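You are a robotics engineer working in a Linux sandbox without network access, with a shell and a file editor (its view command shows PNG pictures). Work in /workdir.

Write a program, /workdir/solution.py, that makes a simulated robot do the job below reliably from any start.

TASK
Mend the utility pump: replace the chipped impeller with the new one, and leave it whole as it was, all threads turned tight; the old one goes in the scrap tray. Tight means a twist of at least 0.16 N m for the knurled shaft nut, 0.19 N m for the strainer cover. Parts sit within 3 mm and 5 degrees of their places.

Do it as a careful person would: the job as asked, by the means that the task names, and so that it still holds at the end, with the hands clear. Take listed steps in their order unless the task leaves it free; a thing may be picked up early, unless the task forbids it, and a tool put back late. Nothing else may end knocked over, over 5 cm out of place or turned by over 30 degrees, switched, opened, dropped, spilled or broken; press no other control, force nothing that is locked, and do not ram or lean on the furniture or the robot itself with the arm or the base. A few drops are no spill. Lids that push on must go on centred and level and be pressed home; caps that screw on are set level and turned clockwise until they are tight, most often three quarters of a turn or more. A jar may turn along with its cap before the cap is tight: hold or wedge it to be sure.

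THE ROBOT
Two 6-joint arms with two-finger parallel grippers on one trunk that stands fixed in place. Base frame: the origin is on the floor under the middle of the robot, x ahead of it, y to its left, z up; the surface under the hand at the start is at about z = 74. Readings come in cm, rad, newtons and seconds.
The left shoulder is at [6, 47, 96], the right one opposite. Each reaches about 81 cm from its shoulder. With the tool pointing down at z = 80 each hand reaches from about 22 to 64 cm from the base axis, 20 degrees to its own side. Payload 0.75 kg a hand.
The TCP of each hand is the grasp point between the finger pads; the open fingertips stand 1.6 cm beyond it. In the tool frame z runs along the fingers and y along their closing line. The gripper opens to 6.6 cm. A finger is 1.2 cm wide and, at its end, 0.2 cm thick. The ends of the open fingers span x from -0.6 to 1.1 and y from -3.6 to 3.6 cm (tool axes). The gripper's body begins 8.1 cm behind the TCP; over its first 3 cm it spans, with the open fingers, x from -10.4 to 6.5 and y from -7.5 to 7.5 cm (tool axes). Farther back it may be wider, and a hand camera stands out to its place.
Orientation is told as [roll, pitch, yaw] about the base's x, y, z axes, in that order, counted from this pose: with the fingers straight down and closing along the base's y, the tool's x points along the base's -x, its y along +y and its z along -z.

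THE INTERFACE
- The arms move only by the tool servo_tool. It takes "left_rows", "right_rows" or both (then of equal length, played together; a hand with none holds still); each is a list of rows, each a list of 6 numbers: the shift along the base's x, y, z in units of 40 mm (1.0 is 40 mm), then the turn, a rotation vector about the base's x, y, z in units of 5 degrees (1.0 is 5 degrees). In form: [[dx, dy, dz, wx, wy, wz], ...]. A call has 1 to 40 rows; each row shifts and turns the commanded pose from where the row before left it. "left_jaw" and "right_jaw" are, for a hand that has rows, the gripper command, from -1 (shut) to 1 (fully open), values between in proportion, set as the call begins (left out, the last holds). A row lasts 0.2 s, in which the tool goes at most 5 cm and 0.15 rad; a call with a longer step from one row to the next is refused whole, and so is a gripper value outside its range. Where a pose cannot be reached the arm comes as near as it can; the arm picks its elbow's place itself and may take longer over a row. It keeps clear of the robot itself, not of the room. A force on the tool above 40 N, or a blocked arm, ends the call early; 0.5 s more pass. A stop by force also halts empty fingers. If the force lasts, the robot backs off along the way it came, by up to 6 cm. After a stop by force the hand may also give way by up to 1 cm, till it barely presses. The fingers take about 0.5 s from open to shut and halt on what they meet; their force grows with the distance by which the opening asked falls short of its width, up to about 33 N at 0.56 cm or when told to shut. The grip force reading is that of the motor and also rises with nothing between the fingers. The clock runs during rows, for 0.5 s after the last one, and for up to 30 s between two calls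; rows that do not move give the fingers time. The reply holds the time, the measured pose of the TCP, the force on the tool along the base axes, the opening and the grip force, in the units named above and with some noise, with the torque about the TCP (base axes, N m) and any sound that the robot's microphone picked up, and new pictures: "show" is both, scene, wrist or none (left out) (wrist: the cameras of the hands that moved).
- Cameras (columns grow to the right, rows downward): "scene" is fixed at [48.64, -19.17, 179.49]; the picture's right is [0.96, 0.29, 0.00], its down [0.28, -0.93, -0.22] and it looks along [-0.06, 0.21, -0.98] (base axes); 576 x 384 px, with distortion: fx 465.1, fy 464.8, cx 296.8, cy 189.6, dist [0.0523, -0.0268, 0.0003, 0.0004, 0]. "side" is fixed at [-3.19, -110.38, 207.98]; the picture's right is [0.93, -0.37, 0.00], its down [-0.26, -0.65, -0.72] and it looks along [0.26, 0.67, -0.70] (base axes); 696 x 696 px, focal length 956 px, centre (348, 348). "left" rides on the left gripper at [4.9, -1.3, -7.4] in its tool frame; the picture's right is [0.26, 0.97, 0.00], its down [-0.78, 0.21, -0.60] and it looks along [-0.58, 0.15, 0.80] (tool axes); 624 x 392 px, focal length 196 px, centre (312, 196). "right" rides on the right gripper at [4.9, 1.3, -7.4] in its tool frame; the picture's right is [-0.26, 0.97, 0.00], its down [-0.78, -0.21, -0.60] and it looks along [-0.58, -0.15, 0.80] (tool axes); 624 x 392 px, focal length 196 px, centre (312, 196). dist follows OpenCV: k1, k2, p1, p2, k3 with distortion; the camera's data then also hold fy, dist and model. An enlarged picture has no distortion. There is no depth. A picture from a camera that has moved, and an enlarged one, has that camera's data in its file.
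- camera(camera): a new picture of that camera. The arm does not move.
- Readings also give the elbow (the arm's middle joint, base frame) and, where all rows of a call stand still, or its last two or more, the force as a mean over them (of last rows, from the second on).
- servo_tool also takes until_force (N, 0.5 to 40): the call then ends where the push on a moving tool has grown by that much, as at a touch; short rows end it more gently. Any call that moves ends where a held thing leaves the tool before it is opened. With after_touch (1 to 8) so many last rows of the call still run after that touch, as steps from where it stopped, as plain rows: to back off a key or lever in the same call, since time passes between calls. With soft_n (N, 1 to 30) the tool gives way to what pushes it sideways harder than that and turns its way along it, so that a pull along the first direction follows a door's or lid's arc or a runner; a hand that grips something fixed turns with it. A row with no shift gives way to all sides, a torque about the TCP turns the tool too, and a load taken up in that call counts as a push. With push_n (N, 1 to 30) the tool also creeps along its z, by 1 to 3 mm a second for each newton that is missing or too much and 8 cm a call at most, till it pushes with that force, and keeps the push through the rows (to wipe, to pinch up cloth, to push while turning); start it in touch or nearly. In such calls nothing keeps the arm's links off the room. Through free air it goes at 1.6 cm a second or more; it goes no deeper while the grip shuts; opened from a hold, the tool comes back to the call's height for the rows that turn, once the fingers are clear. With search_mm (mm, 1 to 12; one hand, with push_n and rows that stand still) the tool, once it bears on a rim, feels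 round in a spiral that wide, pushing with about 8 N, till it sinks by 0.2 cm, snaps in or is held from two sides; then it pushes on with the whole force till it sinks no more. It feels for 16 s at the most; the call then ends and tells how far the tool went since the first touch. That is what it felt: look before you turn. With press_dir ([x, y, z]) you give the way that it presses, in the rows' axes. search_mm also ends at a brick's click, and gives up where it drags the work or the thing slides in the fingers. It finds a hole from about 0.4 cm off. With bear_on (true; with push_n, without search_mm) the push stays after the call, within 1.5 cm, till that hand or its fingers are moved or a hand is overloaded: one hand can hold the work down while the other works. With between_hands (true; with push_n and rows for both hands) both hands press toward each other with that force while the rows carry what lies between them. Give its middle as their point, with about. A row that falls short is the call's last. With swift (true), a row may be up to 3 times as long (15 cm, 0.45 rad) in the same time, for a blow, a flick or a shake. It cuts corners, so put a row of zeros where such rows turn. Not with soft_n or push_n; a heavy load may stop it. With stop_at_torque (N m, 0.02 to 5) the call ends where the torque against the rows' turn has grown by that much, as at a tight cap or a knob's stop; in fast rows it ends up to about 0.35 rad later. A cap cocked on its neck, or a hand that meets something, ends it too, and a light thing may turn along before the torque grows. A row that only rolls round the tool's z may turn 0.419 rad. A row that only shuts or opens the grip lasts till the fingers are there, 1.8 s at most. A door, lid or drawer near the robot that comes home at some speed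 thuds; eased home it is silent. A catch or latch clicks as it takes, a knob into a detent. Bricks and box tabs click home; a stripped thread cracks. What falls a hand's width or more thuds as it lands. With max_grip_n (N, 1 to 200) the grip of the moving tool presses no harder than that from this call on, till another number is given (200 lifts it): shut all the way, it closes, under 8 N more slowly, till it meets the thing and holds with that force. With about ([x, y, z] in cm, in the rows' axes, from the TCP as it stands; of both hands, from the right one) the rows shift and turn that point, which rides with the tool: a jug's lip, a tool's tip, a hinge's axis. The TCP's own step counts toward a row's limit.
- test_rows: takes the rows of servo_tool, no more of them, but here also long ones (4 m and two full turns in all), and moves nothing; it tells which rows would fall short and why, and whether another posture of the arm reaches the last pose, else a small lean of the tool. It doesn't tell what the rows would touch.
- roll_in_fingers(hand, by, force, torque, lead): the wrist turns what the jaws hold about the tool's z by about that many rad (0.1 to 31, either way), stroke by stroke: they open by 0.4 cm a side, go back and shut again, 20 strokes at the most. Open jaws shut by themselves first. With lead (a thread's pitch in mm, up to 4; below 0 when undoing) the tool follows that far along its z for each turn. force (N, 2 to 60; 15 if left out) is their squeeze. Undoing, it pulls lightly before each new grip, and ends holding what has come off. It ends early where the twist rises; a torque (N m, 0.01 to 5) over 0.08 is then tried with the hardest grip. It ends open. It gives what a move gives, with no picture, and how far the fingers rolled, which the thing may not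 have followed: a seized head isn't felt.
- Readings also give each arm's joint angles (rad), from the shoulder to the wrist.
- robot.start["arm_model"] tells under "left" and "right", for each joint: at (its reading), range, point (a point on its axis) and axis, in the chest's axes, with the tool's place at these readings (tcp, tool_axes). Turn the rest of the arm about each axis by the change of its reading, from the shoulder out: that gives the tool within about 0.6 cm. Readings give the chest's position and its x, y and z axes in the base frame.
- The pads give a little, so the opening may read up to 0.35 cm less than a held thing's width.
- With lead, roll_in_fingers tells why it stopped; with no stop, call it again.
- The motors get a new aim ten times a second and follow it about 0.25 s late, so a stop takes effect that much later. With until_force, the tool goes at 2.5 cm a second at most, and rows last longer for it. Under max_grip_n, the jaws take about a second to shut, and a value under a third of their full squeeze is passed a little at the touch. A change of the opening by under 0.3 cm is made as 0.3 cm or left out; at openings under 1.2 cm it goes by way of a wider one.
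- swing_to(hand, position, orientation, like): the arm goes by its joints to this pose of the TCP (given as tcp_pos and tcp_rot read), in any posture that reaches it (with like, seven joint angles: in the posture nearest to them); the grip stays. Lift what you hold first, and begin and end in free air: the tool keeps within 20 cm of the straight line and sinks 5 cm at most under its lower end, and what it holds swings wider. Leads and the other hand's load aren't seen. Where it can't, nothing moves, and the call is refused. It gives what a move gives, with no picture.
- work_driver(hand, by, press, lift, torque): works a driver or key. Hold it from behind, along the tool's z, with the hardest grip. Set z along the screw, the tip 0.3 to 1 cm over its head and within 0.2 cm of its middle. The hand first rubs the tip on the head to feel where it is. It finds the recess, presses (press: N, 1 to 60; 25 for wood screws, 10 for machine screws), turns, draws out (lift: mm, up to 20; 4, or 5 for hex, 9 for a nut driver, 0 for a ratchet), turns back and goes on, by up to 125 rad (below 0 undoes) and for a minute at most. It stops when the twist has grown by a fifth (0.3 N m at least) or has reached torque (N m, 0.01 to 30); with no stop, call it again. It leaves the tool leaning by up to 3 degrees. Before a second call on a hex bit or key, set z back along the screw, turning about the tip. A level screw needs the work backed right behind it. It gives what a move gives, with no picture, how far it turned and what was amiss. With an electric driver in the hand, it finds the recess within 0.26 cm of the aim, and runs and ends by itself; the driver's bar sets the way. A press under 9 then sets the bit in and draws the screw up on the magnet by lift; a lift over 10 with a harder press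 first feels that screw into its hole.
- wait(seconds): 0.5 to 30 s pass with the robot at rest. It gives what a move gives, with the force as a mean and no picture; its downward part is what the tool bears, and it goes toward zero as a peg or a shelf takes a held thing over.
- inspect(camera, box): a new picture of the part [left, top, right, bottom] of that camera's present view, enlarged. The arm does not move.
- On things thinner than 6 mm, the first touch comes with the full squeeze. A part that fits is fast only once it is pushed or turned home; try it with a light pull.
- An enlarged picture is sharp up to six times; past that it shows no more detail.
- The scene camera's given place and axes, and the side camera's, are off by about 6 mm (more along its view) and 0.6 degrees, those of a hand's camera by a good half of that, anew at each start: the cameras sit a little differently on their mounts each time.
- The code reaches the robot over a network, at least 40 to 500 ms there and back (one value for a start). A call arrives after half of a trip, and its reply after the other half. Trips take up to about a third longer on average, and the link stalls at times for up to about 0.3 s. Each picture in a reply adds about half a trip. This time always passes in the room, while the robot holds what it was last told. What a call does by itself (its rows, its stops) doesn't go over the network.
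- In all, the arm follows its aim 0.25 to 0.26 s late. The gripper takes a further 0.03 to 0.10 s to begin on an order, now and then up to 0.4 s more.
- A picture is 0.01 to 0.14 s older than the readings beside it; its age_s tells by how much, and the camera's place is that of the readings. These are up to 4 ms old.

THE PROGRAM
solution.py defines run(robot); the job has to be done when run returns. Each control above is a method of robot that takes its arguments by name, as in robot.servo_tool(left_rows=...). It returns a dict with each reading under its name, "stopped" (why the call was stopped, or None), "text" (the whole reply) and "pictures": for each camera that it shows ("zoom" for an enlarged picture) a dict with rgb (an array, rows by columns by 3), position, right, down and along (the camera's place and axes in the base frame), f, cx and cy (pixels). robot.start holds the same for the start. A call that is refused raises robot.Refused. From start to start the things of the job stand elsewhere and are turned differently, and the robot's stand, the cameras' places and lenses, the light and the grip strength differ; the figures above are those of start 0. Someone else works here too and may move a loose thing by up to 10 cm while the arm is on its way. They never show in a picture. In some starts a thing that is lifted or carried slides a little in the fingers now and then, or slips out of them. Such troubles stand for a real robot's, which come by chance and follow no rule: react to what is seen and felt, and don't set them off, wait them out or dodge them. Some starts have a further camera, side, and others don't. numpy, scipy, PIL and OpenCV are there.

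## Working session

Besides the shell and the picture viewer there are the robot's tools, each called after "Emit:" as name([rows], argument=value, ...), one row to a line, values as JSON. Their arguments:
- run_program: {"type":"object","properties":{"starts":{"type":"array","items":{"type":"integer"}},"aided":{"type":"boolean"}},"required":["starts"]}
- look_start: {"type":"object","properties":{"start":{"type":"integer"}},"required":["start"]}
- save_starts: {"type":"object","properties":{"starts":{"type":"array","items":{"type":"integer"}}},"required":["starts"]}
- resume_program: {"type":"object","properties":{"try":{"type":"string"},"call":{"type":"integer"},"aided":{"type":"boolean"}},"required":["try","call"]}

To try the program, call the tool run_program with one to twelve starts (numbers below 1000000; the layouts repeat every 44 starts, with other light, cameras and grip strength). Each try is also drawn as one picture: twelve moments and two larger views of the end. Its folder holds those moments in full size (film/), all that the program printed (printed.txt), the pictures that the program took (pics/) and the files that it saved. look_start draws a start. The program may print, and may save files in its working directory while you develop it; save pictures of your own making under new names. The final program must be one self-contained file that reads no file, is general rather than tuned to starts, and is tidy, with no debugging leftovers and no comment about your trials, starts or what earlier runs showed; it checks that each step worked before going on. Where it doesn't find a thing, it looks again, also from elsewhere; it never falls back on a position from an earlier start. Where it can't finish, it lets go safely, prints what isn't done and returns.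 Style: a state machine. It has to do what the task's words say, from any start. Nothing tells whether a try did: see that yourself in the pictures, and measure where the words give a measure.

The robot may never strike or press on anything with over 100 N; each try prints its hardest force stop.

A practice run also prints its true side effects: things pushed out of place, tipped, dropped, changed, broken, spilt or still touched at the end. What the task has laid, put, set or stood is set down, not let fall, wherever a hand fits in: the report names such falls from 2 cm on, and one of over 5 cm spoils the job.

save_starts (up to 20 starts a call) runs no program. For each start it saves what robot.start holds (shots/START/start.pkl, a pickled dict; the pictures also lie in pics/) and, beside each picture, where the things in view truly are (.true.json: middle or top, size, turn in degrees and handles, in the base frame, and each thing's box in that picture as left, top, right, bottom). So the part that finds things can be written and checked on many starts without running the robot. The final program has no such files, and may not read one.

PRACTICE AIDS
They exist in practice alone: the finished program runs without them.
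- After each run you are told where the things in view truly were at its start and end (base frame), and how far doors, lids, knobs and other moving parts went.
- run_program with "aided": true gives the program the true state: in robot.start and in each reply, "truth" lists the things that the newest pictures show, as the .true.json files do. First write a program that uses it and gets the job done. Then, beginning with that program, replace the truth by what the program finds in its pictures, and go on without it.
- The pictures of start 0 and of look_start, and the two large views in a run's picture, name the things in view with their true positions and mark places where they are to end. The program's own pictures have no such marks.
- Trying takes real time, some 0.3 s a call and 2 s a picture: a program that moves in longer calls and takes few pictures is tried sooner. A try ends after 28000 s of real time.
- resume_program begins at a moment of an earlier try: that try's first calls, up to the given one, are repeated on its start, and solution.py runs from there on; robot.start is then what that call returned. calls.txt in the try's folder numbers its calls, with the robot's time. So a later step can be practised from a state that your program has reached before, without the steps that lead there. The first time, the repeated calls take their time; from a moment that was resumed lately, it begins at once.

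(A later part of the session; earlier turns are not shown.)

View /workdir/m.png

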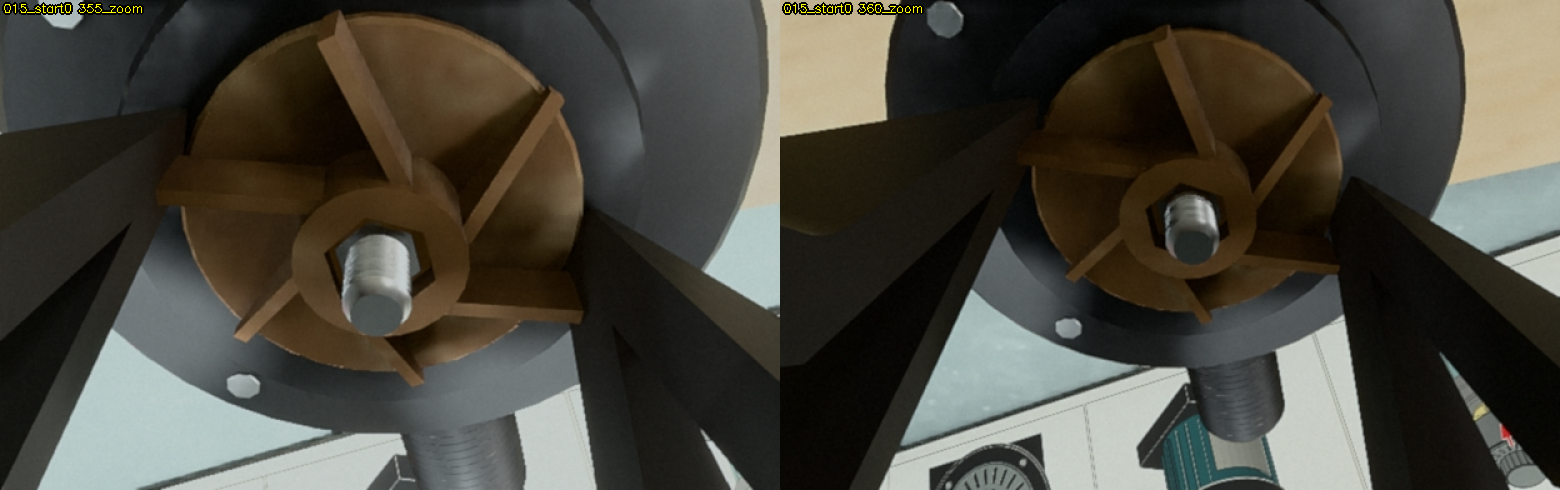

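```bash
cd /workdir && ls && ls src dev runs 2>/dev/null | head -120
```

```text
dev
m.png
ov.png
ov.py
pics
runs
shots
solution.py
src
start0
dev:
a1.py
a10.py
a11.py
a12.py
a2.py
a3.py
a4.py
a5.py
a6.py
a7.py
a8.py
a9.py
an.py
dbg.py
e1.py
e10.py
e11.py
e12.py
e13.py
e14.py
e15.py
e16.py
e17.py
e2.py
e3.py
e4.py
e5.py
e6.py
e7.py
e8.py
e9.py
mk.sh
mont.py
t.py
xlib.py

runs:
002_start0
003_start0
004_start0
005_start0
006_start0
006_start12
006_start5
007_start0
007_start5
008_start0
009_start0
009_start4
009_start5
010_start0
011_start0
012_start0
013_start0
014_start0
015_start0
016_start0
017_start0
018_start0
019_start0
020_start0
021_start0
022_start0
023_start0
024_start0
025_start0

src:
a_geom.py
b_view.py
c_shapes.py
e_hand.py
```

```bash
cd /workdir && cat src/a_geom.py src/b_view.py src/c_shapes.py
```

```text
import itertools
import re

import cv2
import numpy as np
from scipy.ndimage import map_coordinates
from scipy.spatial.transform import Rotation

UP = np.array([0.0, 0.0, 1.0])
DOWN = np.diag([-1.0, 1.0, -1.0])           # tool axes with the fingers straight down
DEG = np.pi / 180


# ---------------------------------------------------------------- geometry

def turn(vector):
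    return Rotation.from_rotvec(vector).as_matrix()


def spin(angle):
    return turn(UP * angle)


def rotvec(R):
    return Rotation.from_matrix(R).as_rotvec()


def unit(v):
    return v / np.linalg.norm(v, axis=-1, keepdims=True)


def size(v):
    return float(np.linalg.norm(v))


def wrap(angle, period=2 * np.pi):
    return (angle + period / 2) % period - period / 2


def swing(a, b):
    """The rotation vector that takes direction a to direction b by the shortest way."""
    axis = np.cross(a, b)
    return axis / max(size(axis), 1e-12) * np.arctan2(size(axis), a @ b)


class Pose:
    """A place p and axes R; a @ b chains poses, pose(points) maps points."""

    def __init__(self, p=(0, 0, 0), R=np.eye(3)):
        self.p, self.R = np.array(p, float), np.array(R, float)

    def __matmul__(self, other):
        return Pose(self(other.p), self.R @ other.R)

    def __call__(self, points):
        return np.asarray(points, float) @ self.R.T + self.p

    def inv(self):
        return Pose(-self.R.T @ self.p, self.R.T)

    def moved(self, shift=(0, 0, 0), rotation=(0, 0, 0), pivot=None):
        Q = turn(np.array(rotation, float))
        pivot = self.p if pivot is None else pivot
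        return Pose(pivot + Q @ (self.p - pivot) + shift, Q @ self.R)

    def raised(self, dz):
        return self.moved(UP * dz)

    @property
    def yaw(self):
        return float(np.arctan2(self.R[1, 0] - self.R[0, 1], self.R[0, 0] + self.R[1, 1]))

    @property
    def tilt(self):
        return float(np.arccos(np.clip(self.R[2, 2], -1, 1)))


class Chain:
    """Forward and inverse kinematics of one arm, from the robot's own arm model."""
    JOINTS = [0, 1, 3, 4, 5, 6]

    def __init__(self, start, side):
        model = start["arm_model"][side]
        chest = Pose(start["chest position"], np.array(start["chest axes"]).T)
        self.axes = unit(np.array(model["axis"])[self.JOINTS] @ chest.R.T)
        self.points = chest(np.array(model["point"])[self.JOINTS])
        self.zero = np.array(model["at"])[self.JOINTS]
        self.low, self.high = np.array(model["range"])[self.JOINTS].T
        self.tool = chest @ Pose(model["tcp"], turn(rotvec(np.array(model["tool_axes"]).T)))
        self.shoulder = self.points[1]
        self.span = size(self.points[2] - self.points[1]) + size(self.points[4] - self.points[2])
        self.hand_length = size(self.tool.p - self.points[4])

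    def forward(self, q):
        T, axes, points = Pose(), [], []
        for a, p, Q in zip(self.axes, self.points, turn(self.axes * (q - self.zero)[:, None])):
            axes.append(T.R @ a)
            points.append(T(p))
            T = T @ Pose(p - Q @ p, Q)
        T = T @ self.tool
        return T, np.r_[np.cross(axes, T.p - points).T, np.array(axes).T]

    def slack(self, pose):
        """How many cm of reach the arm has to spare at this tool pose."""
        return self.span - size(pose.p - self.hand_length * pose.R[:, 2] - self.shoulder)


# ---------------------------------------------------------------- pictures and edge fitting

class View:
    """A picture, its lens and the pose of its camera (x right, y down, z along)."""

    def __init__(self, picture, pose=None):
        self.rgb = np.asarray(picture["rgb"], np.float32)
        self.height, self.width = self.rgb.shape[:2]
        self.f = np.array([picture["f"], picture.get("fy", picture["f"])])
        self.centre = np.array([picture["cx"], picture["cy"]])
        self.dist = picture.get("dist")
        axes = np.array([picture["right"], picture["down"], picture["along"]]).T
        self.pose = pose or Pose(picture["position"], turn(rotvec(axes)))
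        self.cache = {}

    def distort(self, xy):
        if self.dist is None:
            return xy
        k1, k2, p1, p2, k3 = self.dist
        x, y = xy[..., 0], xy[..., 1]
        r2 = np.minimum(x * x + y * y, 2.0)
        k = 1 + r2 * (k1 + r2 * (k2 + r2 * k3))
        return np.stack([x * k + 2 * p1 * x * y + p2 * (r2 + 2 * x * x),
                         y * k + 2 * p2 * x * y + p1 * (r2 + 2 * y * y)], -1)

    def pixels(self, points):
        q = (np.asarray(points) - self.pose.p) @ self.pose.R
        return self.distort(q[..., :2] / np.maximum(q[..., 2:], 1e-3)) * self.f + self.centre

    def on_plane(self, pixels, z):
        """Where the rays through these pixels meet the level plane at height z."""
        seen = (np.asarray(pixels, float) - self.centre) / self.f
        xy = seen
        for _ in range(6):
            xy = xy + seen - self.distort(xy)
        rays = np.concatenate([xy, np.ones_like(xy[..., :1])], -1) @ self.pose.R.T
        return self.pose.p + rays * (z - self.pose.p[2]) / np.minimum(rays[..., 2:], -1e-3)

    def inside(self, u, margin=2):
        return (u[..., 0] > margin) & (u[..., 0] < self.width - margin) & \
               (u[..., 1] > margin) & (u[..., 1] < self.height - margin)

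    def scale(self, point):
        """Pixels to a cm at this point."""
        return self.f[0] / max((point - self.pose.p) @ self.pose.R[:, 2], 1.0)

    def channel(self, name, blur=0.7):
        if (name, blur) not in self.cache:
            r, g, b = np.moveaxis(cv2.GaussianBlur(self.rgb, (0, 0), blur), 2, 0)
            total = r + g + b
            self.cache[name, blur] = {
                "light": lambda: total / 3,
                "shade": lambda: np.log(total / 3 + 12),
                "warm": lambda: (r - b) / (total + 90),
                "yellow": lambda: ((r + g) / 2 - b) / ((r + g) / 2 + 20),
                "red": lambda: (r - np.maximum(g, b)) / (r + 30),
            }[name]()
        return self.cache[name, blur]

    def sample(self, name, u, blur=0.7):
        return map_coordinates(self.channel(name, blur), [u[..., 1] - 0.5, u[..., 0] - 0.5], order=1, mode="nearest")

    def top_down(self, name, centre, half, step, blur=0.7):
        """The channel on a level square round centre: values, which of them are in view, their places."""
        s = np.arange(-half, half + step / 2, step)
        grid = np.stack(np.broadcast_arrays(s[:, None], s[None, :], 0.0), -1) + centre
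        u = self.pixels(grid)
        return self.sample(name, u, blur), self.inside(u), grid


class Edges:
    """Points on a thing's edges, in its own frame. Seen from above, the thing lies left of the tangents.

    sign is +1 where the channel is higher on the thing than beside it, -1 where lower, 0 where either may be.
    least is the smallest step in the channel that counts; lit leaves out edges that border on something dark.
    """

    def __init__(self, points, tangents, channel, sign, least, lit=False):
        self.points, self.tangents = points, tangents
        self.channel, self.sign, self.least, self.lit = channel, sign, least, lit


def line(a, b, n):
    a, b = np.array(a, float), np.array(b, float)
    return a + (b - a) * ((np.arange(n) + 0.5) / n)[:, None], np.tile(unit(b - a), (n, 1))


def arc(radius, z, n, middle=0.0, half=np.pi):
    a = middle + half * (2 * (np.arange(n) + 0.5) / n - 1)
    return np.c_[radius * np.cos(a), radius * np.sin(a), np.full(n, z)], np.c_[-np.sin(a), np.cos(a), np.zeros(n)]


def joined(parts):
    return tuple(np.concatenate(column) for column in zip(*parts))


def project_edges(view, edges, pose):
    """The edge points in the world and in the picture, with the picture's outward normals."""
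    P = pose(edges.points)
    u = view.pixels(P)
    t = view.pixels(P + 0.01 * edges.tangents @ pose.R.T) - u
    t /= np.linalg.norm(t, axis=1, keepdims=True) + 1e-9
    return P, u, np.c_[-t[:, 1], t[:, 0]]


def dark_level(view):
    return 0.27 * np.percentile(view.channel("light")[::4, ::4], 85)


def match_edges(view, edges, pose, reach):
    """Searches across each edge point for the step in the picture: which were found, where, and the normals."""
    _, u, n = project_edges(view, edges, pose)
    s = np.arange(-reach - 1.5, reach + 1.51, 0.5)
    side = np.c_[-n[:, 1], n[:, 0]]
    profile = sum(view.sample(edges.channel, u[:, None] + s[:, None] * n[:, None] + o * side[:, None])
                  for o in (-1, 0, 1)) / 3
    step, s = profile[:, :-4] - profile[:, 4:], s[2:-2]
    step = step * edges.sign if edges.sign else np.abs(step)
    k = (step * (1 - 0.4 * (s / s[-1]) ** 2)).argmax(1)
    rows = np.arange(len(u))
    for _ in range(2):
        k = np.clip(k, 1, len(s) - 2)
        k = k - 1 + np.stack([step[rows, k + i] for i in (-1, 0, 1)]).argmax(0)
    found = (k > 0) & (k < len(s) - 1)
    k = np.clip(k, 1, len(s) - 2)
    a, b, c = (step[rows, k + i] for i in (-1, 0, 1))
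    at = u + n * (s[k] + np.clip(0.25 * (a - c) / (a - 2 * b + c - 1e-9), -0.5, 0.5))[:, None]
    found &= (b > edges.least) & view.inside(at, 3)
    if edges.lit:
        found &= np.minimum(view.sample("light", at + 3 * n), view.sample("light", at - 3 * n)) > dark_level(view)
    return found, at, n


def edge_score(view, shape, poses, gap):
    """How well each of many poses lays the thing's edges on steps in the picture, blurred over gap pixels."""
    middle = poses[len(poses) // 2]
    R, p = np.array([T.R for T in poses]), np.array([T.p for T in poses])
    total, count = 0.0, 0
    for edges in shape(middle.inv()(view.pose.p)):
        u = view.pixels(np.einsum("kij,nj->kni", R, edges.points) + p[:, None])
        t = view.pixels(np.einsum("kij,nj->kni", R, edges.points + 0.01 * edges.tangents) + p[:, None]) - u
        n = np.stack([-t[..., 1], t[..., 0]], -1) / (np.linalg.norm(t, axis=-1, keepdims=True) + 1e-9)
        inner, outer = u - gap * n, u + gap * n
        step = view.sample(edges.channel, inner, gap / 2) - view.sample(edges.channel, outer, gap / 2)
        step = step * edges.sign if edges.sign else np.abs(step)
        usable = view.inside(u)
        if edges.lit:
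            usable &= np.minimum(view.sample("light", inner), view.sample("light", outer)) > dark_level(view)
        total = total + (np.tanh(step / (4 * edges.least)) * usable).sum(1)
        count += len(edges.points)
    return total / count


def best_poses(view, shape, poses, gap, keep=1):
    return [poses[i] for i in np.argsort(-edge_score(view, shape, poses, gap))[:keep]]


class Fit:
    """A fitted pose, the share and number of edge points that agree with it, and its standard errors."""

    def __init__(self, pose, shares, count, errors):
        self.pose, self.shares, self.count, self.errors = pose, shares, count, errors
        self.share = float(np.mean(shares))


def fit_edges(view, shape, pose, sigma, reaches, prior=None, pivot=None, noise=0.5):
    """Moves a rigid thing until its edges lie on those in the picture.

    shape(eye) gives the edges as seen from that point of the thing's frame. sigma holds how far the
    pose may differ from the prior in x, y, z (cm) and about x, y, z (rad), turning about pivot.
    """
    prior = prior or pose
    pivot = prior.p if pivot is None else pivot
    anchor = prior.inv()(pivot)
    stiffness = np.diag(1 / np.square(sigma))
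    normal = stiffness
    for reach in reaches:
        groups = shape(pose.inv()(view.pose.p))
        matches = [match_edges(view, edges, pose, reach) for edges in groups]
        points, at, n = joined([(e.points[f], a[f], m[f]) for e, (f, a, m) in zip(groups, matches)])
        width = max(noise, reach / 4)
        for _ in range(5):
            P, centre = pose(points), pose(anchor)
            u = view.pixels(P)
            miss = ((at - u) * n).sum(1)
            slope = np.stack([((view.pixels(P + 0.01 * e) - u) * n).sum(1) / 0.01 for e in np.eye(3)], 1)
            A = np.c_[slope, np.cross(P - centre, slope)]
            weight = 1 / (1 + (miss / width) ** 2) ** 2 / (2 * width) ** 2
            off = np.r_[centre - pivot, rotvec(pose.R @ prior.R.T)]
            normal = A.T @ (A * weight[:, None]) + stiffness
            d = np.linalg.solve(normal, A.T @ (weight * miss) - stiffness @ off)
            pose = pose.moved(d[:3], d[3:], centre)
    agree = [f & (np.abs(((a - view.pixels(pose(e.points))) * m).sum(1)) < 2 * noise)
             for e, (f, a, m) in zip(groups, matches)]
    return Fit(pose, [a.mean() for a in agree], sum(a.sum() for a in agree), np.sqrt(np.diag(np.linalg.inv(normal))))


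# ---------------------------------------------------------------- the things, in cm

TABLE_Z = 74.0
BOARD_Z = 75.4
BOARD_HALF = np.array([11.5, 27.0])
FINGER_TIP = 1.6


def board_shape(eye):
    """The board's outline against the bench; its frame lies in the middle of its top."""
    corners = BOARD_HALF * np.array([[1, -1], [1, 1], [-1, 1], [-1, -1]])
    groups = []
    for a, b in zip(corners, np.roll(corners, -1, 0)):
        outward = (a + b) / 2
        z = TABLE_Z - BOARD_Z if (eye[:2] - outward) @ outward > 0 else 0.0
        groups.append(Edges(*line([*a, z], [*b, z], 50), "warm", 1, 0.012, lit=True))
    return groups


def finger_shape(opening):
    """The outline of both fingertips in the tool's frame, as the hand's camera sees it."""
    def shape(eye):
        groups = []
        for s in (-1, 1):
            near, far = (np.array([x, 0.04 + s * opening / 2, FINGER_TIP]) for x in (0.82, -0.18))
            outer = near + [0, s * 0.15, 0]
            path = [outer + 1.2 * np.array([0.195, s * 0.46, -1]), outer, near, far, far + [-0.33, s * 0.085, -1]]
            path = path[::s]
            groups.append(Edges(*joined([line(path[i], path[i + 1], 16) for i in range(4) if size(path[i] - path[i + 1]) > 0.5]),
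                                "light", -1, 8))
        return groups
    return shape


def nominal_mount(side):
    s = 1 if side == "left" else -1
    axes = [[s * 0.257, 0.9665, 0], [-0.775, s * 0.2055, -0.5975], [-0.577, s * 0.153, 0.802]]
    return Pose([4.86, -s * 1.28, -7.4], turn(rotvec(np.array(axes).T)))


def find_mount(picture, side, opening):
    """The pose of a hand's camera in the tool's frame, from where it sees the fingertips; None if it doesn't."""
    mount = nominal_mount(side)
    view, shape = View(picture, mount), finger_shape(opening)
    k = view.f[0] / 200
    steps = np.arange(-1.2, 1.21, 0.12)
    guesses = [Pose(mount.R @ [a, b, c]) for a, b, c in itertools.product(steps, steps, steps[::2])]
    guess, = best_poses(view, shape, guesses, 1.5 * k)
    fit = fit_edges(view, shape, guess, [0.5] * 3 + [1e-4] * 3, [3 * k, 1.5 * k, k, 2], Pose(), noise=0.7)
    return fit.pose.inv() @ mount if min(fit.shares) > 0.6 else None


def fit_board(view, board, pivot, lost):
    """Where the board seems to be in a hand's view; lost means that the hand's error isn't known yet."""
    sigma = [1.5] * 3 + [4 * DEG] * 3 if lost else [0.6] * 3 + [1.2 * DEG] * 3
    guesses = [board]
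    if lost:
        steps = np.arange(-10, 10.1, 2) * DEG
        poses = [board.moved(rotation=w, pivot=view.pose.p) for w in itertools.product(steps, steps, steps)]
        guesses = best_poses(view, board_shape, poses, 5, keep=4)
    fits = [fit_edges(view, board_shape, g, sigma, [12, 8, 5, 3, 2, 2], board, pivot, 0.35) for g in guesses]
    return max(fits, key=lambda fit: fit.count)
```

```bash
cd /workdir && cat src/e_hand.py dev/dbg.py dev/t.py dev/mk.sh
```

```text
# ---------------------------------------------------------------- the hands

class Stuck(Exception):
    """The job can't go on."""


def tool_pose(p, yaw, lean=(0, 0, 0)):
    """The pose of a tool that points down, is turned by yaw and then leant by a rotation vector."""
    return Pose(p, turn(np.array(lean, float)) @ spin(yaw) @ DOWN)


class Link:
    """The robot, with its newest readings."""

    def __init__(self, robot):
        self.robot, self.readings = robot, dict(robot.start)

    def call(self, control, **arguments):
        reply = getattr(self.robot, control)(**arguments)
        self.readings.update(reply)
        return reply

    def picture(self, camera, box=None):
        if box is None:
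            return self.call("camera", camera=camera)["pictures"][camera]
        return self.call("inspect", camera=camera, box=[int(round(b)) for b in box])["pictures"]["zoom"]

    def close_up(self, camera, view, point, half):
        """An enlarged picture round a point, at least half cm to each side."""
        reach = np.clip(half * view.scale(point) * np.array([view.width / view.height, 1.0]),
                        [view.width / 12, view.height / 12], [view.width / 2 - 1, view.height / 2 - 1])
        middle = np.clip(view.pixels(point), reach, [view.width, view.height] - reach)
        return self.picture(camera, [*(middle - reach), *(middle + reach)])


class Hand:
    """One arm. Poses are true ones: the readings are corrected by what the hand's camera sees of the board."""

    def __init__(self, link, side):
        self.link, self.side = link, side
        self.chain = Chain(link.robot.start, side)
        self.mount = nominal_mount(side)
        self.offset, self.twist, self.lost = np.zeros(3), np.eye(3), True
        self.aim, self.adrift = self.read, False

    def value(self, name):
        return self.link.readings[f"{self.side}_{name}"]

    @property
    def read(self):
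        return Pose(self.value("tcp_pos"), Rotation.from_euler("xyz", self.value("tcp_rot")).as_matrix() @ DOWN)

    @property
    def pose(self):
        return Pose(self.read.p + self.offset, self.twist @ self.read.R)

    @property
    def opening(self):
        return self.value("gripper_width")

    @property
    def wrist(self):
        """The last joint's angle, counter-clockwise from above."""
        return self.value("joint angles")[6] * np.sign(self.chain.axes[5][2])

    def as_read(self, pose):
        return Pose(pose.p - self.offset, self.twist.T @ pose.R)

    def heading(self, p):
        """The yaw that the tool has at p with its last joint in the middle."""
        d = p - self.chain.shoulder
        return float(np.arctan2(d[1], d[0]))

    def split(self, pose):
        """A tool pose's yaw, as the last joint can reach it, and its lean."""
        lean = swing(-UP, pose.R[:, 2])
        heading = self.heading(pose.p)
        return heading + wrap(Pose(R=turn(-lean) @ pose.R @ DOWN).yaw - heading), lean

    def follow(self, aims, rest=0, jaw=None, **options):
        """Runs through commanded poses, one a row; gives why the robot stopped early, if it did."""
        path = [self.aim, *aims]
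        path += path[-1:] * rest
        rows = [[*((b.p - a.p) / 4), *(rotvec(b.R @ a.R.T) / (5 * DEG))] for a, b in zip(path, path[1:])]
        if jaw is not None:
            options[f"{self.side}_jaw"] = jaw
        self.aim, self.adrift = path[-1], self.adrift or "push_n" in options
        for first in range(0, len(rows), 40):
            stopped = self.link.call("servo_tool", **{f"{self.side}_rows": rows[first:first + 40]}, **options)["stopped"]
            if stopped:
                row = re.search(r"row (\d+)", stopped)
                k = first + int(row[1]) if row else len(rows)
                self.aim = self.read if "measured" in stopped else self.reached(path[k - 1], path[k])
                return stopped
        return None

    def reached(self, a, b):
        """The pose on a row's line that lies nearest to the measured one."""
        row = np.r_[b.p - a.p, 20 * rotvec(b.R @ a.R.T)]
        got = np.r_[self.read.p - a.p, 20 * rotvec(self.read.R @ a.R.T)]
        row *= got @ row / max(row @ row, 1e-9)
        return a.moved(row[:3], row[3:] / 20)

    def steer(self, aim, step=2.5, rest=2, **options):
        """Takes the commanded pose straight to aim, by at most step cm a row."""
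        (yaw0, lean0), (yaw1, lean1), p0 = self.split(self.aim), self.split(aim), self.aim.p
        n = int(max(size(aim.p - p0) / step, (abs(yaw1 - yaw0) + size(lean1 - lean0)) / 0.13)) + 1
        return self.follow([tool_pose(p0 + s * (aim.p - p0), yaw0 + s * (yaw1 - yaw0), lean0 + s * (lean1 - lean0))
                            for s in np.arange(1, n + 1) / n], rest, **options)

    def go(self, target, **options):
        if self.adrift:
            self.aim, self.adrift = Pose(self.read.p, self.aim.R), False
        return self.steer(self.as_read(target), **options)

    def nudge(self, shift=(0, 0, 0), rotation=(0, 0, 0), **options):
        return self.steer(self.aim.moved(shift, rotation), **options)

    def miss(self, target):
        return target.p - self.pose.p, rotvec(target.R @ self.pose.R.T)

    def level(self, target, angle=0.8 * DEG):
        """Leads the soft wrist into the target's orientation."""
        for _ in range(6):
            shift, rotation = self.miss(target)
            if size(rotation) < angle:
                break
            self.nudge(0.7 * shift, 0.8 * rotation, step=1.0, rest=1)

    def settle(self, target, across=0.08, along=0.2, tries=16):
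        """Leads the soft arm onto the target's place by adding what it falls short to its command."""
        for _ in range(tries):
            shift = target.p - self.pose.p
            if size(shift[:2]) < across and abs(shift[2]) < along:
                return True
            dz = np.clip(0.7 * shift[2], -1.0, 1.0) if abs(shift[2]) > 0.7 * along else 0.0
            self.nudge([*(0.8 * shift[:2]), dz], step=0.3, rest=1)
        return False

    def roll(self, angle, rise=0.0, step=0.25, rest=1, **options):
        """Turns the last joint, counter-clockwise from above, and rises by so many cm meanwhile."""
        n, axis = int(abs(angle) / step) + 1, -self.aim.R[:, 2]
        return self.follow([self.aim.moved(UP * rise * s, axis * angle * s) for s in np.arange(1, n + 1) / n], rest, **options)

    def jaws(self, opening, force=200):
        """Sets the opening in cm; 0 grips with the given force."""
        return self.follow([], 4, jaw=float(np.clip(opening / 3.3 - 1, -1, 1)), max_grip_n=force)

    def view(self, picture=None):
        return View(picture or self.link.picture(self.side), self.pose @ self.mount)

    def close_up(self, view, point, half):
        return self.view(self.link.close_up(self.side, view, point, half))

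    def calibrate(self):
        mount = find_mount(self.link.picture(self.side, [212, 105, 412, 231]), self.side, self.opening)
        self.mount = mount or self.mount
        return mount is not None

    def locate(self, board):
        """Takes a picture and corrects the hand's pose by the board's outline in it; gives the view."""
        view = self.view()
        fit = fit_board(view, board, self.pose.p, self.lost)
        self.fit = fit
        true = board @ fit.pose.inv() @ self.pose
        self.offset, self.twist, self.lost = true.p - self.read.p, true.R @ self.read.R.T, False
        view.pose = self.pose @ self.mount
        return view


import pickle, traceback
np.set_printoptions(precision=2, suppress=True, linewidth=220)
LOG=[]
_call=Link.call
def _logged(self,control,**a):
    r=_call(self,control,**a)
    self.n=getattr(self,'n',0)+1
    for t in r.get('truth',[]): TRUTH[t['name']]=t
    LOG.append(dict(n=self.n,name=control,k=a,r={k:v for k,v in self.readings.items() if k not in('pictures','arm_model')},stopped=r.get('stopped'),pics={c:{k:v for k,v in p.items() if k!='rgb'} for c,p in r.get('pictures',{}).items()}))
    return r
Link.call=_logged
TRUTH={}
_view=Hand.view
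def _v(self,picture=None):
    v=_view(self,picture); LOG[-1].update(vpose=(v.pose.p,v.pose.R),mount=(self.mount.p,self.mount.R),side=self.side); LOG[-1]['view']=v; return v
Hand.view=_v
def show(h,tag=''):
    yaw,lean=h.split(h.pose)
    print(h.link.n,f"t{h.link.readings['t']:.0f}",tag,h.side[0],h.pose.p,f'yaw{yaw/DEG:.1f}',(lean[:2]/DEG).round(1),'lag',h.aim.p-h.read.p,'F',np.round(h.value('ft_force')),'M',h.value('moment'),'w',h.opening,h.value('grip_force'),h.link.readings.get('stopped') or '')
def save():
    for e in LOG:
        if 'view' in e: v=e.pop('view'); e['vpose']=(v.pose.p,v.pose.R)
    pickle.dump(LOG,open('log.pkl','wb'))
def dev(fn):
    def run(robot):
        for t in robot.start.get('truth',[]): TRUTH[t['name']]=t
        try: fn(robot)
        except Exception: print(traceback.format_exc()[-900:])
        finally: save()
    return run
def setup(robot,mount=(5.09,-1.24,-7.56),n=0):
    link=Link(robot)
    if 'arm_model' not in robot.start: robot.start['arm_model']=pickle.load(open(f'/workdir/shots/{n}/start.pkl','rb'))['arm_model']
    L,R=Hand(link,'left'),Hand(link,'right'); L.mount=Pose(mount,L.mount.R)
    return link,L,R
def tr(*names):
    for k,t in TRUTH.items():
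        if any(n in k for n in names): print('     ',k,t.get('centre'),t.get('foot_top_z'),'yaw',t.get('yaw'),'tilt',t.get('tilt'))
def resync(h):
    r=h.link.call('swing_to',hand=h.side,position=list(h.value('tcp_pos')),orientation=list(h.value('tcp_rot')),like=list(h.value('joint angles')))
    return r
def rep(h,tag,*names):
    s=''
    for k,t in TRUTH.items():
        if any(n in k for n in names): s+=f" {k[:7]} {t.get('centre')} {t.get('foot_top_z')} y{t.get('yaw')} t{t.get('tilt')}"
    yaw,lean=h.split(h.pose); st=h.link.readings.get('stopped') or ''
    print(h.link.n,f"t{h.link.readings['t']:.0f}",tag,h.pose.p,f'y{yaw/DEG:.1f}',(lean[:2]/DEG).round(1),'lag',h.aim.p-h.read.p,np.round(h.value('ft_force')),'Mz',h.value('moment')[2],'w',h.opening,'|',s,st[:70])
import sys,glob,pickle,json,time
for _f in sorted(glob.glob('/workdir/src/*.py')): exec(compile(open(_f).read(),_f,'exec'))
np.set_printoptions(precision=3, suppress=True, linewidth=220)
def load(f):
    p=json.load(open(f[:-4]+'.json')); p['rgb']=cv2.imread(f)[:,:,::-1].copy(); return p
def start(i): return pickle.load(open(f'/workdir/shots/{i}/start.pkl','rb'))
def truth(i):
    T={}
    for f in glob.glob(f'/workdir/shots/{i}/pics/*.true.json'):
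        for t in json.load(open(f))['things']: T[t['name']]=t
    return T
def readpose(r,h): return Pose(r[h+'_tcp_pos'],Rotation.from_euler('xyz',r[h+'_tcp_rot']).as_matrix()@DOWN)
def draw(view,items,k=1.0,gamma=1.0,nrm=0):
    im=cv2.resize(((view.rgb[:,:,::-1]/255)**gamma*255).astype(np.uint8),None,fx=k,fy=k,interpolation=cv2.INTER_CUBIC)
    for shape,pose in items:
        for e in shape(pose.inv()(view.pose.p)):
            _,u,n=project_edges(view,e,pose); f,at,_=match_edges(view,e,pose,2)
            for a,b,ok in zip(u,n,f):
                if abs(a).max()<5000:
                    c=(0,255,0) if ok else (0,0,255)
                    cv2.circle(im,tuple(np.round((a*k-.5)*16).astype(int)),12,c,-1,cv2.LINE_AA,4)
                    if nrm: cv2.line(im,tuple((a*k).astype(int)),tuple((a*k+b*nrm).astype(int)),c,1)
    return im
def mont(ims,nc,out='/workdir/m.png',W=None,labels=None):
    if W: ims=[cv2.resize(i,None,fx=W/i.shape[1],fy=W/i.shape[1],interpolation=cv2.INTER_AREA) for i in ims]
    H=max(i.shape[0] for i in ims);W=max(i.shape[1] for i in ims);o=[]
    for k,i in enumerate(ims):
        z=np.zeros((H,W,3),np.uint8); z[:i.shape[0],:i.shape[1]]=i; o.append(z)
        if labels: cv2.putText(z,str(labels[k]),(3,13),0,0.45,(0,0,0),3);cv2.putText(z,str(labels[k]),(3,13),0,0.45,(0,255,255),1)
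    while len(o)%nc: o.append(o[0]*0)
    cv2.imwrite(out,np.vstack([np.hstack(o[k:k+nc]) for k in range(0,len(o),nc)]))
def views(run):
    d=f'/workdir/runs/{run}/'; L=pickle.load(open(d+'log.pkl','rb'))
    fs=[f for f in sorted(glob.glob(d+'pics/*.png')) if '/000_' not in f]; E=[e for e in L if e['pics']]
    out={}
    for e,f in zip(E,fs[len(fs)-len(E):]):
        v=View(load(f),Pose(*e['vpose']) if 'vpose' in e else None); v.e=e; v.picture=load(f); out[f.split('/')[-1][:3]]=v
    return out
def ortho(v,c,half,step=0.02,gamma=0.7):
    s=np.arange(-half,half+step/2,step); g=np.stack(np.broadcast_arrays(s[None,:],-s[:,None],0.0),-1)+c
    u=(v.pixels(g)-0.5).astype(np.float32)
    im=cv2.remap(((v.rgb[:,:,::-1]/255)**gamma*255).astype(np.uint8),u[...,0],u[...,1],cv2.INTER_CUBIC)
    n=len(s)//2
    for k in range(-int(half),int(half)+1):
        for l in range(-int(half),int(half)+1): cv2.drawMarker(im,(n+int(round(k/step)),n+int(round(l/step))),(255,255,0),cv2.MARKER_CROSS,5)
    return im
#!/bin/bash
cd /workdir; cat src/*.py dev/dbg.py "$@" > solution.py
```

```bash
cd /workdir && cat dev/a12.py; cat dev/e17.py; cat dev/xlib.py | head -60; cat shots/0/pics/*scene.true.json | python3 -m json.tool | head -150 | tr -d ' \n'
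```

```text
exec(open('/workdir/dev/t.py').read())
ims=[]
for i in range(20):
    T=truth(i); s=start(i); b=T['pump repair board']['centre']; t=T.get('scrap tray inside',{}).get('top'); l=T.get('leaflet')
    d=np.hypot(t[0]-6,t[1]+47) if t else 0
    lp=Pose(l['centre'],spin((l['yaw']+90)*DEG)); q=lp.inv()(t) if t else np.zeros(3); qp=lp.inv()([b[0]+2,b[1],0])
    print(i,'pump',b[0]+2,b[1],'dL %.1f'%np.hypot(b[0]+2-6,b[1]-47),'tray',t,'dR %.1f'%d,'leaf',l['centre'][:2],l['yaw'],'tray in leaf',q[:2].round(1),'pump in leaf',qp[:2].round(1),'L',s['left_tcp_pos'],'R',s['right_tcp_pos'],list(s['pictures']))
    ims.append(s['pictures']['scene']['rgb'][:,:,::-1].copy())
mont(ims,4,W=440,labels=list(range(20)))
@dev
def run(robot):
    link,h,R=setup(robot)
    board=Pose([36.5,10,BOARD_Z]); ax=np.array([38.55,9.9,0])
    h.nudge([0,0,5]); a=h.read; resync(h); h.aim=a; h.go(tool_pose(a.p,0)); h.locate(board); y0=h.heading(ax)+2.75
    T=tool_pose([*ax[:2],98],y0); h.go(T); h.level(T); h.locate(board); rep(h,'up','cover')
    def lower(d,zend):
        h.level(tool_pose([*ax[:2],97.5],y0)); h.locate(board)
        off=np.array(TRUTH['strainer cover']['centre'])-h.pose.p; idle=0
        for i in range(25):
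            e=ax[:2]+d-(h.pose.p+off)[:2]; z=h.pose.p[2]
            dz=-0.35 if size(e)<0.12 or z>95.6 else 0
            h.nudge([*(0.8*e),dz],step=0.3,rest=1)
            idle=idle-dz if z-h.pose.p[2]<0.05 else 0
            if z<95 and idle>0.8: break
        rep(h,f'lowered {d} {i}','cover')
    for d in ((0.35,0),(0,-0.22),(0,0)):
        lower(np.array(d),0)
        if TRUTH['strainer cover']['foot_top_z'][0]>87.95 or TRUTH['strainer cover']['tilt']>1:
            h.follow([],3,push_n=5,search_mm=5); rep(h,'search','cover'); print([l for l in link.readings['text'].split('\n') if 'touch' in l or 'sank' in l])
        try:
            h.follow([],10,push_n=3,press_dir=[0,0,1]); rep(h,'pull','cover')
        except Exception as e: print(e)
        if d!=(0,0): h.nudge([0,0,99-h.pose.p[2]]); h.go(T)
    if h.pose.p[2]>94.5: lower(np.zeros(2),0)
    for k in range(3):
        st=h.roll(-5.48,step=0.14,push_n=3,stop_at_torque=0.1); rep(h,'turn','cover')
        if st: break
        z=h.pose.p[2]; p=h.pose.p
        try:
            h.follow([],10,push_n=3,press_dir=[0,0,1]); rep(h,'pull','cover','util')
        except Exception as e: print(e)
        h.jaws(6.6); rep(h,'open','cover'); h.nudge([0,0,1]); h.roll(5.48,step=0.4); h.settle(tool_pose([*ax[:2],z],y0),0.1,0.2); h.jaws(0); rep(h,'grip','cover')
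    for i in range(12):
        st=h.roll(-2.5*DEG,rest=2); rep(h,'turn','cover','util'); print([l for l in link.readings['text'].split('\n') if 'sound' in l or 'hear' in l or 'crack' in l] or '',end='')
        if st: break
import numpy as np, pickle, cv2
from scipy.spatial.transform import Rotation as Rot
np.set_printoptions(precision=3, suppress=True, linewidth=200)
R0=np.diag([-1.,1,-1])
def rpy(r): return Rot.from_euler('xyz',r).as_matrix()@R0
def to_rpy(R): return Rot.from_matrix(R@R0).as_euler('xyz')
def Rz(a): return Rot.from_rotvec([0,0,a]).as_matrix()
def rv(R): return Rot.from_matrix(R).as_rotvec()
class X:
    def __init__(s,robot):
        s.r=robot; s.last=robot.start; s.log=[]; s.n=0
        s.truth={t['name']:t for t in robot.start.get('truth',[])}
    def call(s,name,tag='',**k):
        r=getattr(s.r,name)(**k); s.n+=1
        if 'left_tcp_pos' in r or 'right_tcp_pos' in r: s.last={**s.last,**r}
        for t in r.get('truth',[]): s.truth[t['name']]=t
        s.log.append(dict(n=s.n,name=name,tag=tag,k=k,r={a:b for a,b in r.items() if a!='pictures'},last={a:b for a,b in s.last.items() if a not in('pictures','truth','text')},pics={c:{a:b for a,b in p.items() if a!='rgb'} for c,p in r.get('pictures',{}).items()}))
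        return r
    def save(s): pickle.dump(s.log,open('log.pkl','wb'))
    def pose(s,h): return np.array(s.last[h+'_tcp_pos']), rpy(s.last[h+'_tcp_rot'])
    def show(s,h,tag=''):
        l=s.last
        print(s.n,tag,'t',l['t'],h[0],l[h+'_tcp_pos'],l[h+'_tcp_rot'],'F',l[h+'_ft_force'],'M',l[h+'_moment'],'w',l[h+'_gripper_width'],l[h+'_grip_force'],l.get('stopped') or '')
    def rel(s,h,d,w=(0,0,0),step=2.0,astep=0.1,still=0,tag='',**k):
        d=np.array(d,float);w=np.array(w,float)
        n=max(1,int(np.ceil(max(np.linalg.norm(d)/step,np.linalg.norm(w)/astep))))
        rows=[list(d/n/4)+list(np.degrees(w)/n/5)]*n+[[0]*6]*still
        if 'jaw' in k: k[h+'_jaw']=k.pop('jaw')
        r=s.call('servo_tool',tag=tag,**{h+'_rows':rows},**k); s.show(h,tag); return r
    def go(s,h,p,R,it=2,**k):
        for i in range(it):
            p0,R_=s.pose(h)
            r=s.rel(h,np.array(p)-p0,rv(R@R_.T),**k)
        return r
    def zoom(s,cam,box,tag=''):
        return s.call('inspect',tag=tag,camera=cam,box=[int(round(b)) for b in box])['pictures']['zoom']
    def pic(s,cam,tag=''):
        return s.call('camera',tag=tag,camera=cam)['pictures'][cam]
J=(0,1,3,4,5,6)
class Kin:
    def __init__(s,start,h):
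        m=start['arm_model'][h]; C=np.array(start['chest axes']).T; o=np.array(start['chest position'])
        s.a=np.array([C@m['axis'][j] for j in J]); s.a/=np.linalg.norm(s.a,axis=1)[:,None]
        s.p=np.array([C@m['point'][j]+o for j in J]); s.at=np.array([m['at'][j] for j in J]); s.rng=np.array([m['range'][j] for j in J])
        s.tcp=C@m['tcp']+o; s.R=Rot.from_matrix(C@np.array(m['tool_axes']).T).as_matrix()
    def fk(s,q,jac=False):
        R=np.eye(3);t=np.zeros(3);A=[];P=[]
        for a,p,Q in zip(s.a,s.p,Rot.from_rotvec(s.a*(q-s.at)[:,None]).as_matrix()):
            A.append(R@a);P.append(R@p+t); t=t+R@(p-Q@p);R=R@Q
        p=R@s.tcp+t
        if jac: return p,R@s.R,np.r_[np.cross(A,p-np.array(P)).T,np.array(A).T]
        return p,R@s.R
    def ik(s,p,R,q):
        q=np.array(q,float)
        for i in range(30):
            p0,R_,Jm=s.fk(q,True); e=np.r_[p-p0,rv(R@R_.T)]
            d=np.linalg.solve(Jm,e); q+=d*min(1,0.4/max(1e-9,abs(d).max()))
            if abs(d).max()<1e-7: break
        return q
def getq(x,h):
{"time_s":0.0,"things":[{"name":"newimpeller","centre":[31.0,-2.5,76.9],"size":[5.4,5.6,1.4],"yaw":-90.0,"tilt":0,"foot_top_z":[76.2,77.5],"box":[231,183,255,208]},{"name":"strainercover","centre":[38.5,10.0,90.3],"size":[8.4,8.4,6.2],"yaw":-90.0,"tilt":0,"foot_top_z":[87.2,93.4],"box":[269,113,311,159]},{"name":"scraptrayinside","top":[63.9,-21.5,74.4],"size":[11.0,11.0],"yaw":-91.0},{"name":"utilitypump","centre":[40.0,10.0,83.0],"size":[11.2,14.2,15.2],"yaw":-90.0,"tilt":0,"foot_top_z":[75.4,90.5],"box":[263,120,330,181]},{"name":"pumprepairboard","centre":[36.5,10.0,75.5],"size":[54.0,23.0,3.0],"yaw":-90.0,"tilt":0,"foot_top_z":[74.0,77.0],"box":[197,59,359,281]},{"name":"leaflet","centre":[65.4,8.5,87.3],"size":[42.0,19.3,26.5],"yaw":-80.0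,"tilt":0,"foot_top_z":[74.0,100.5],"box":[351,58,470,293]}]}
```

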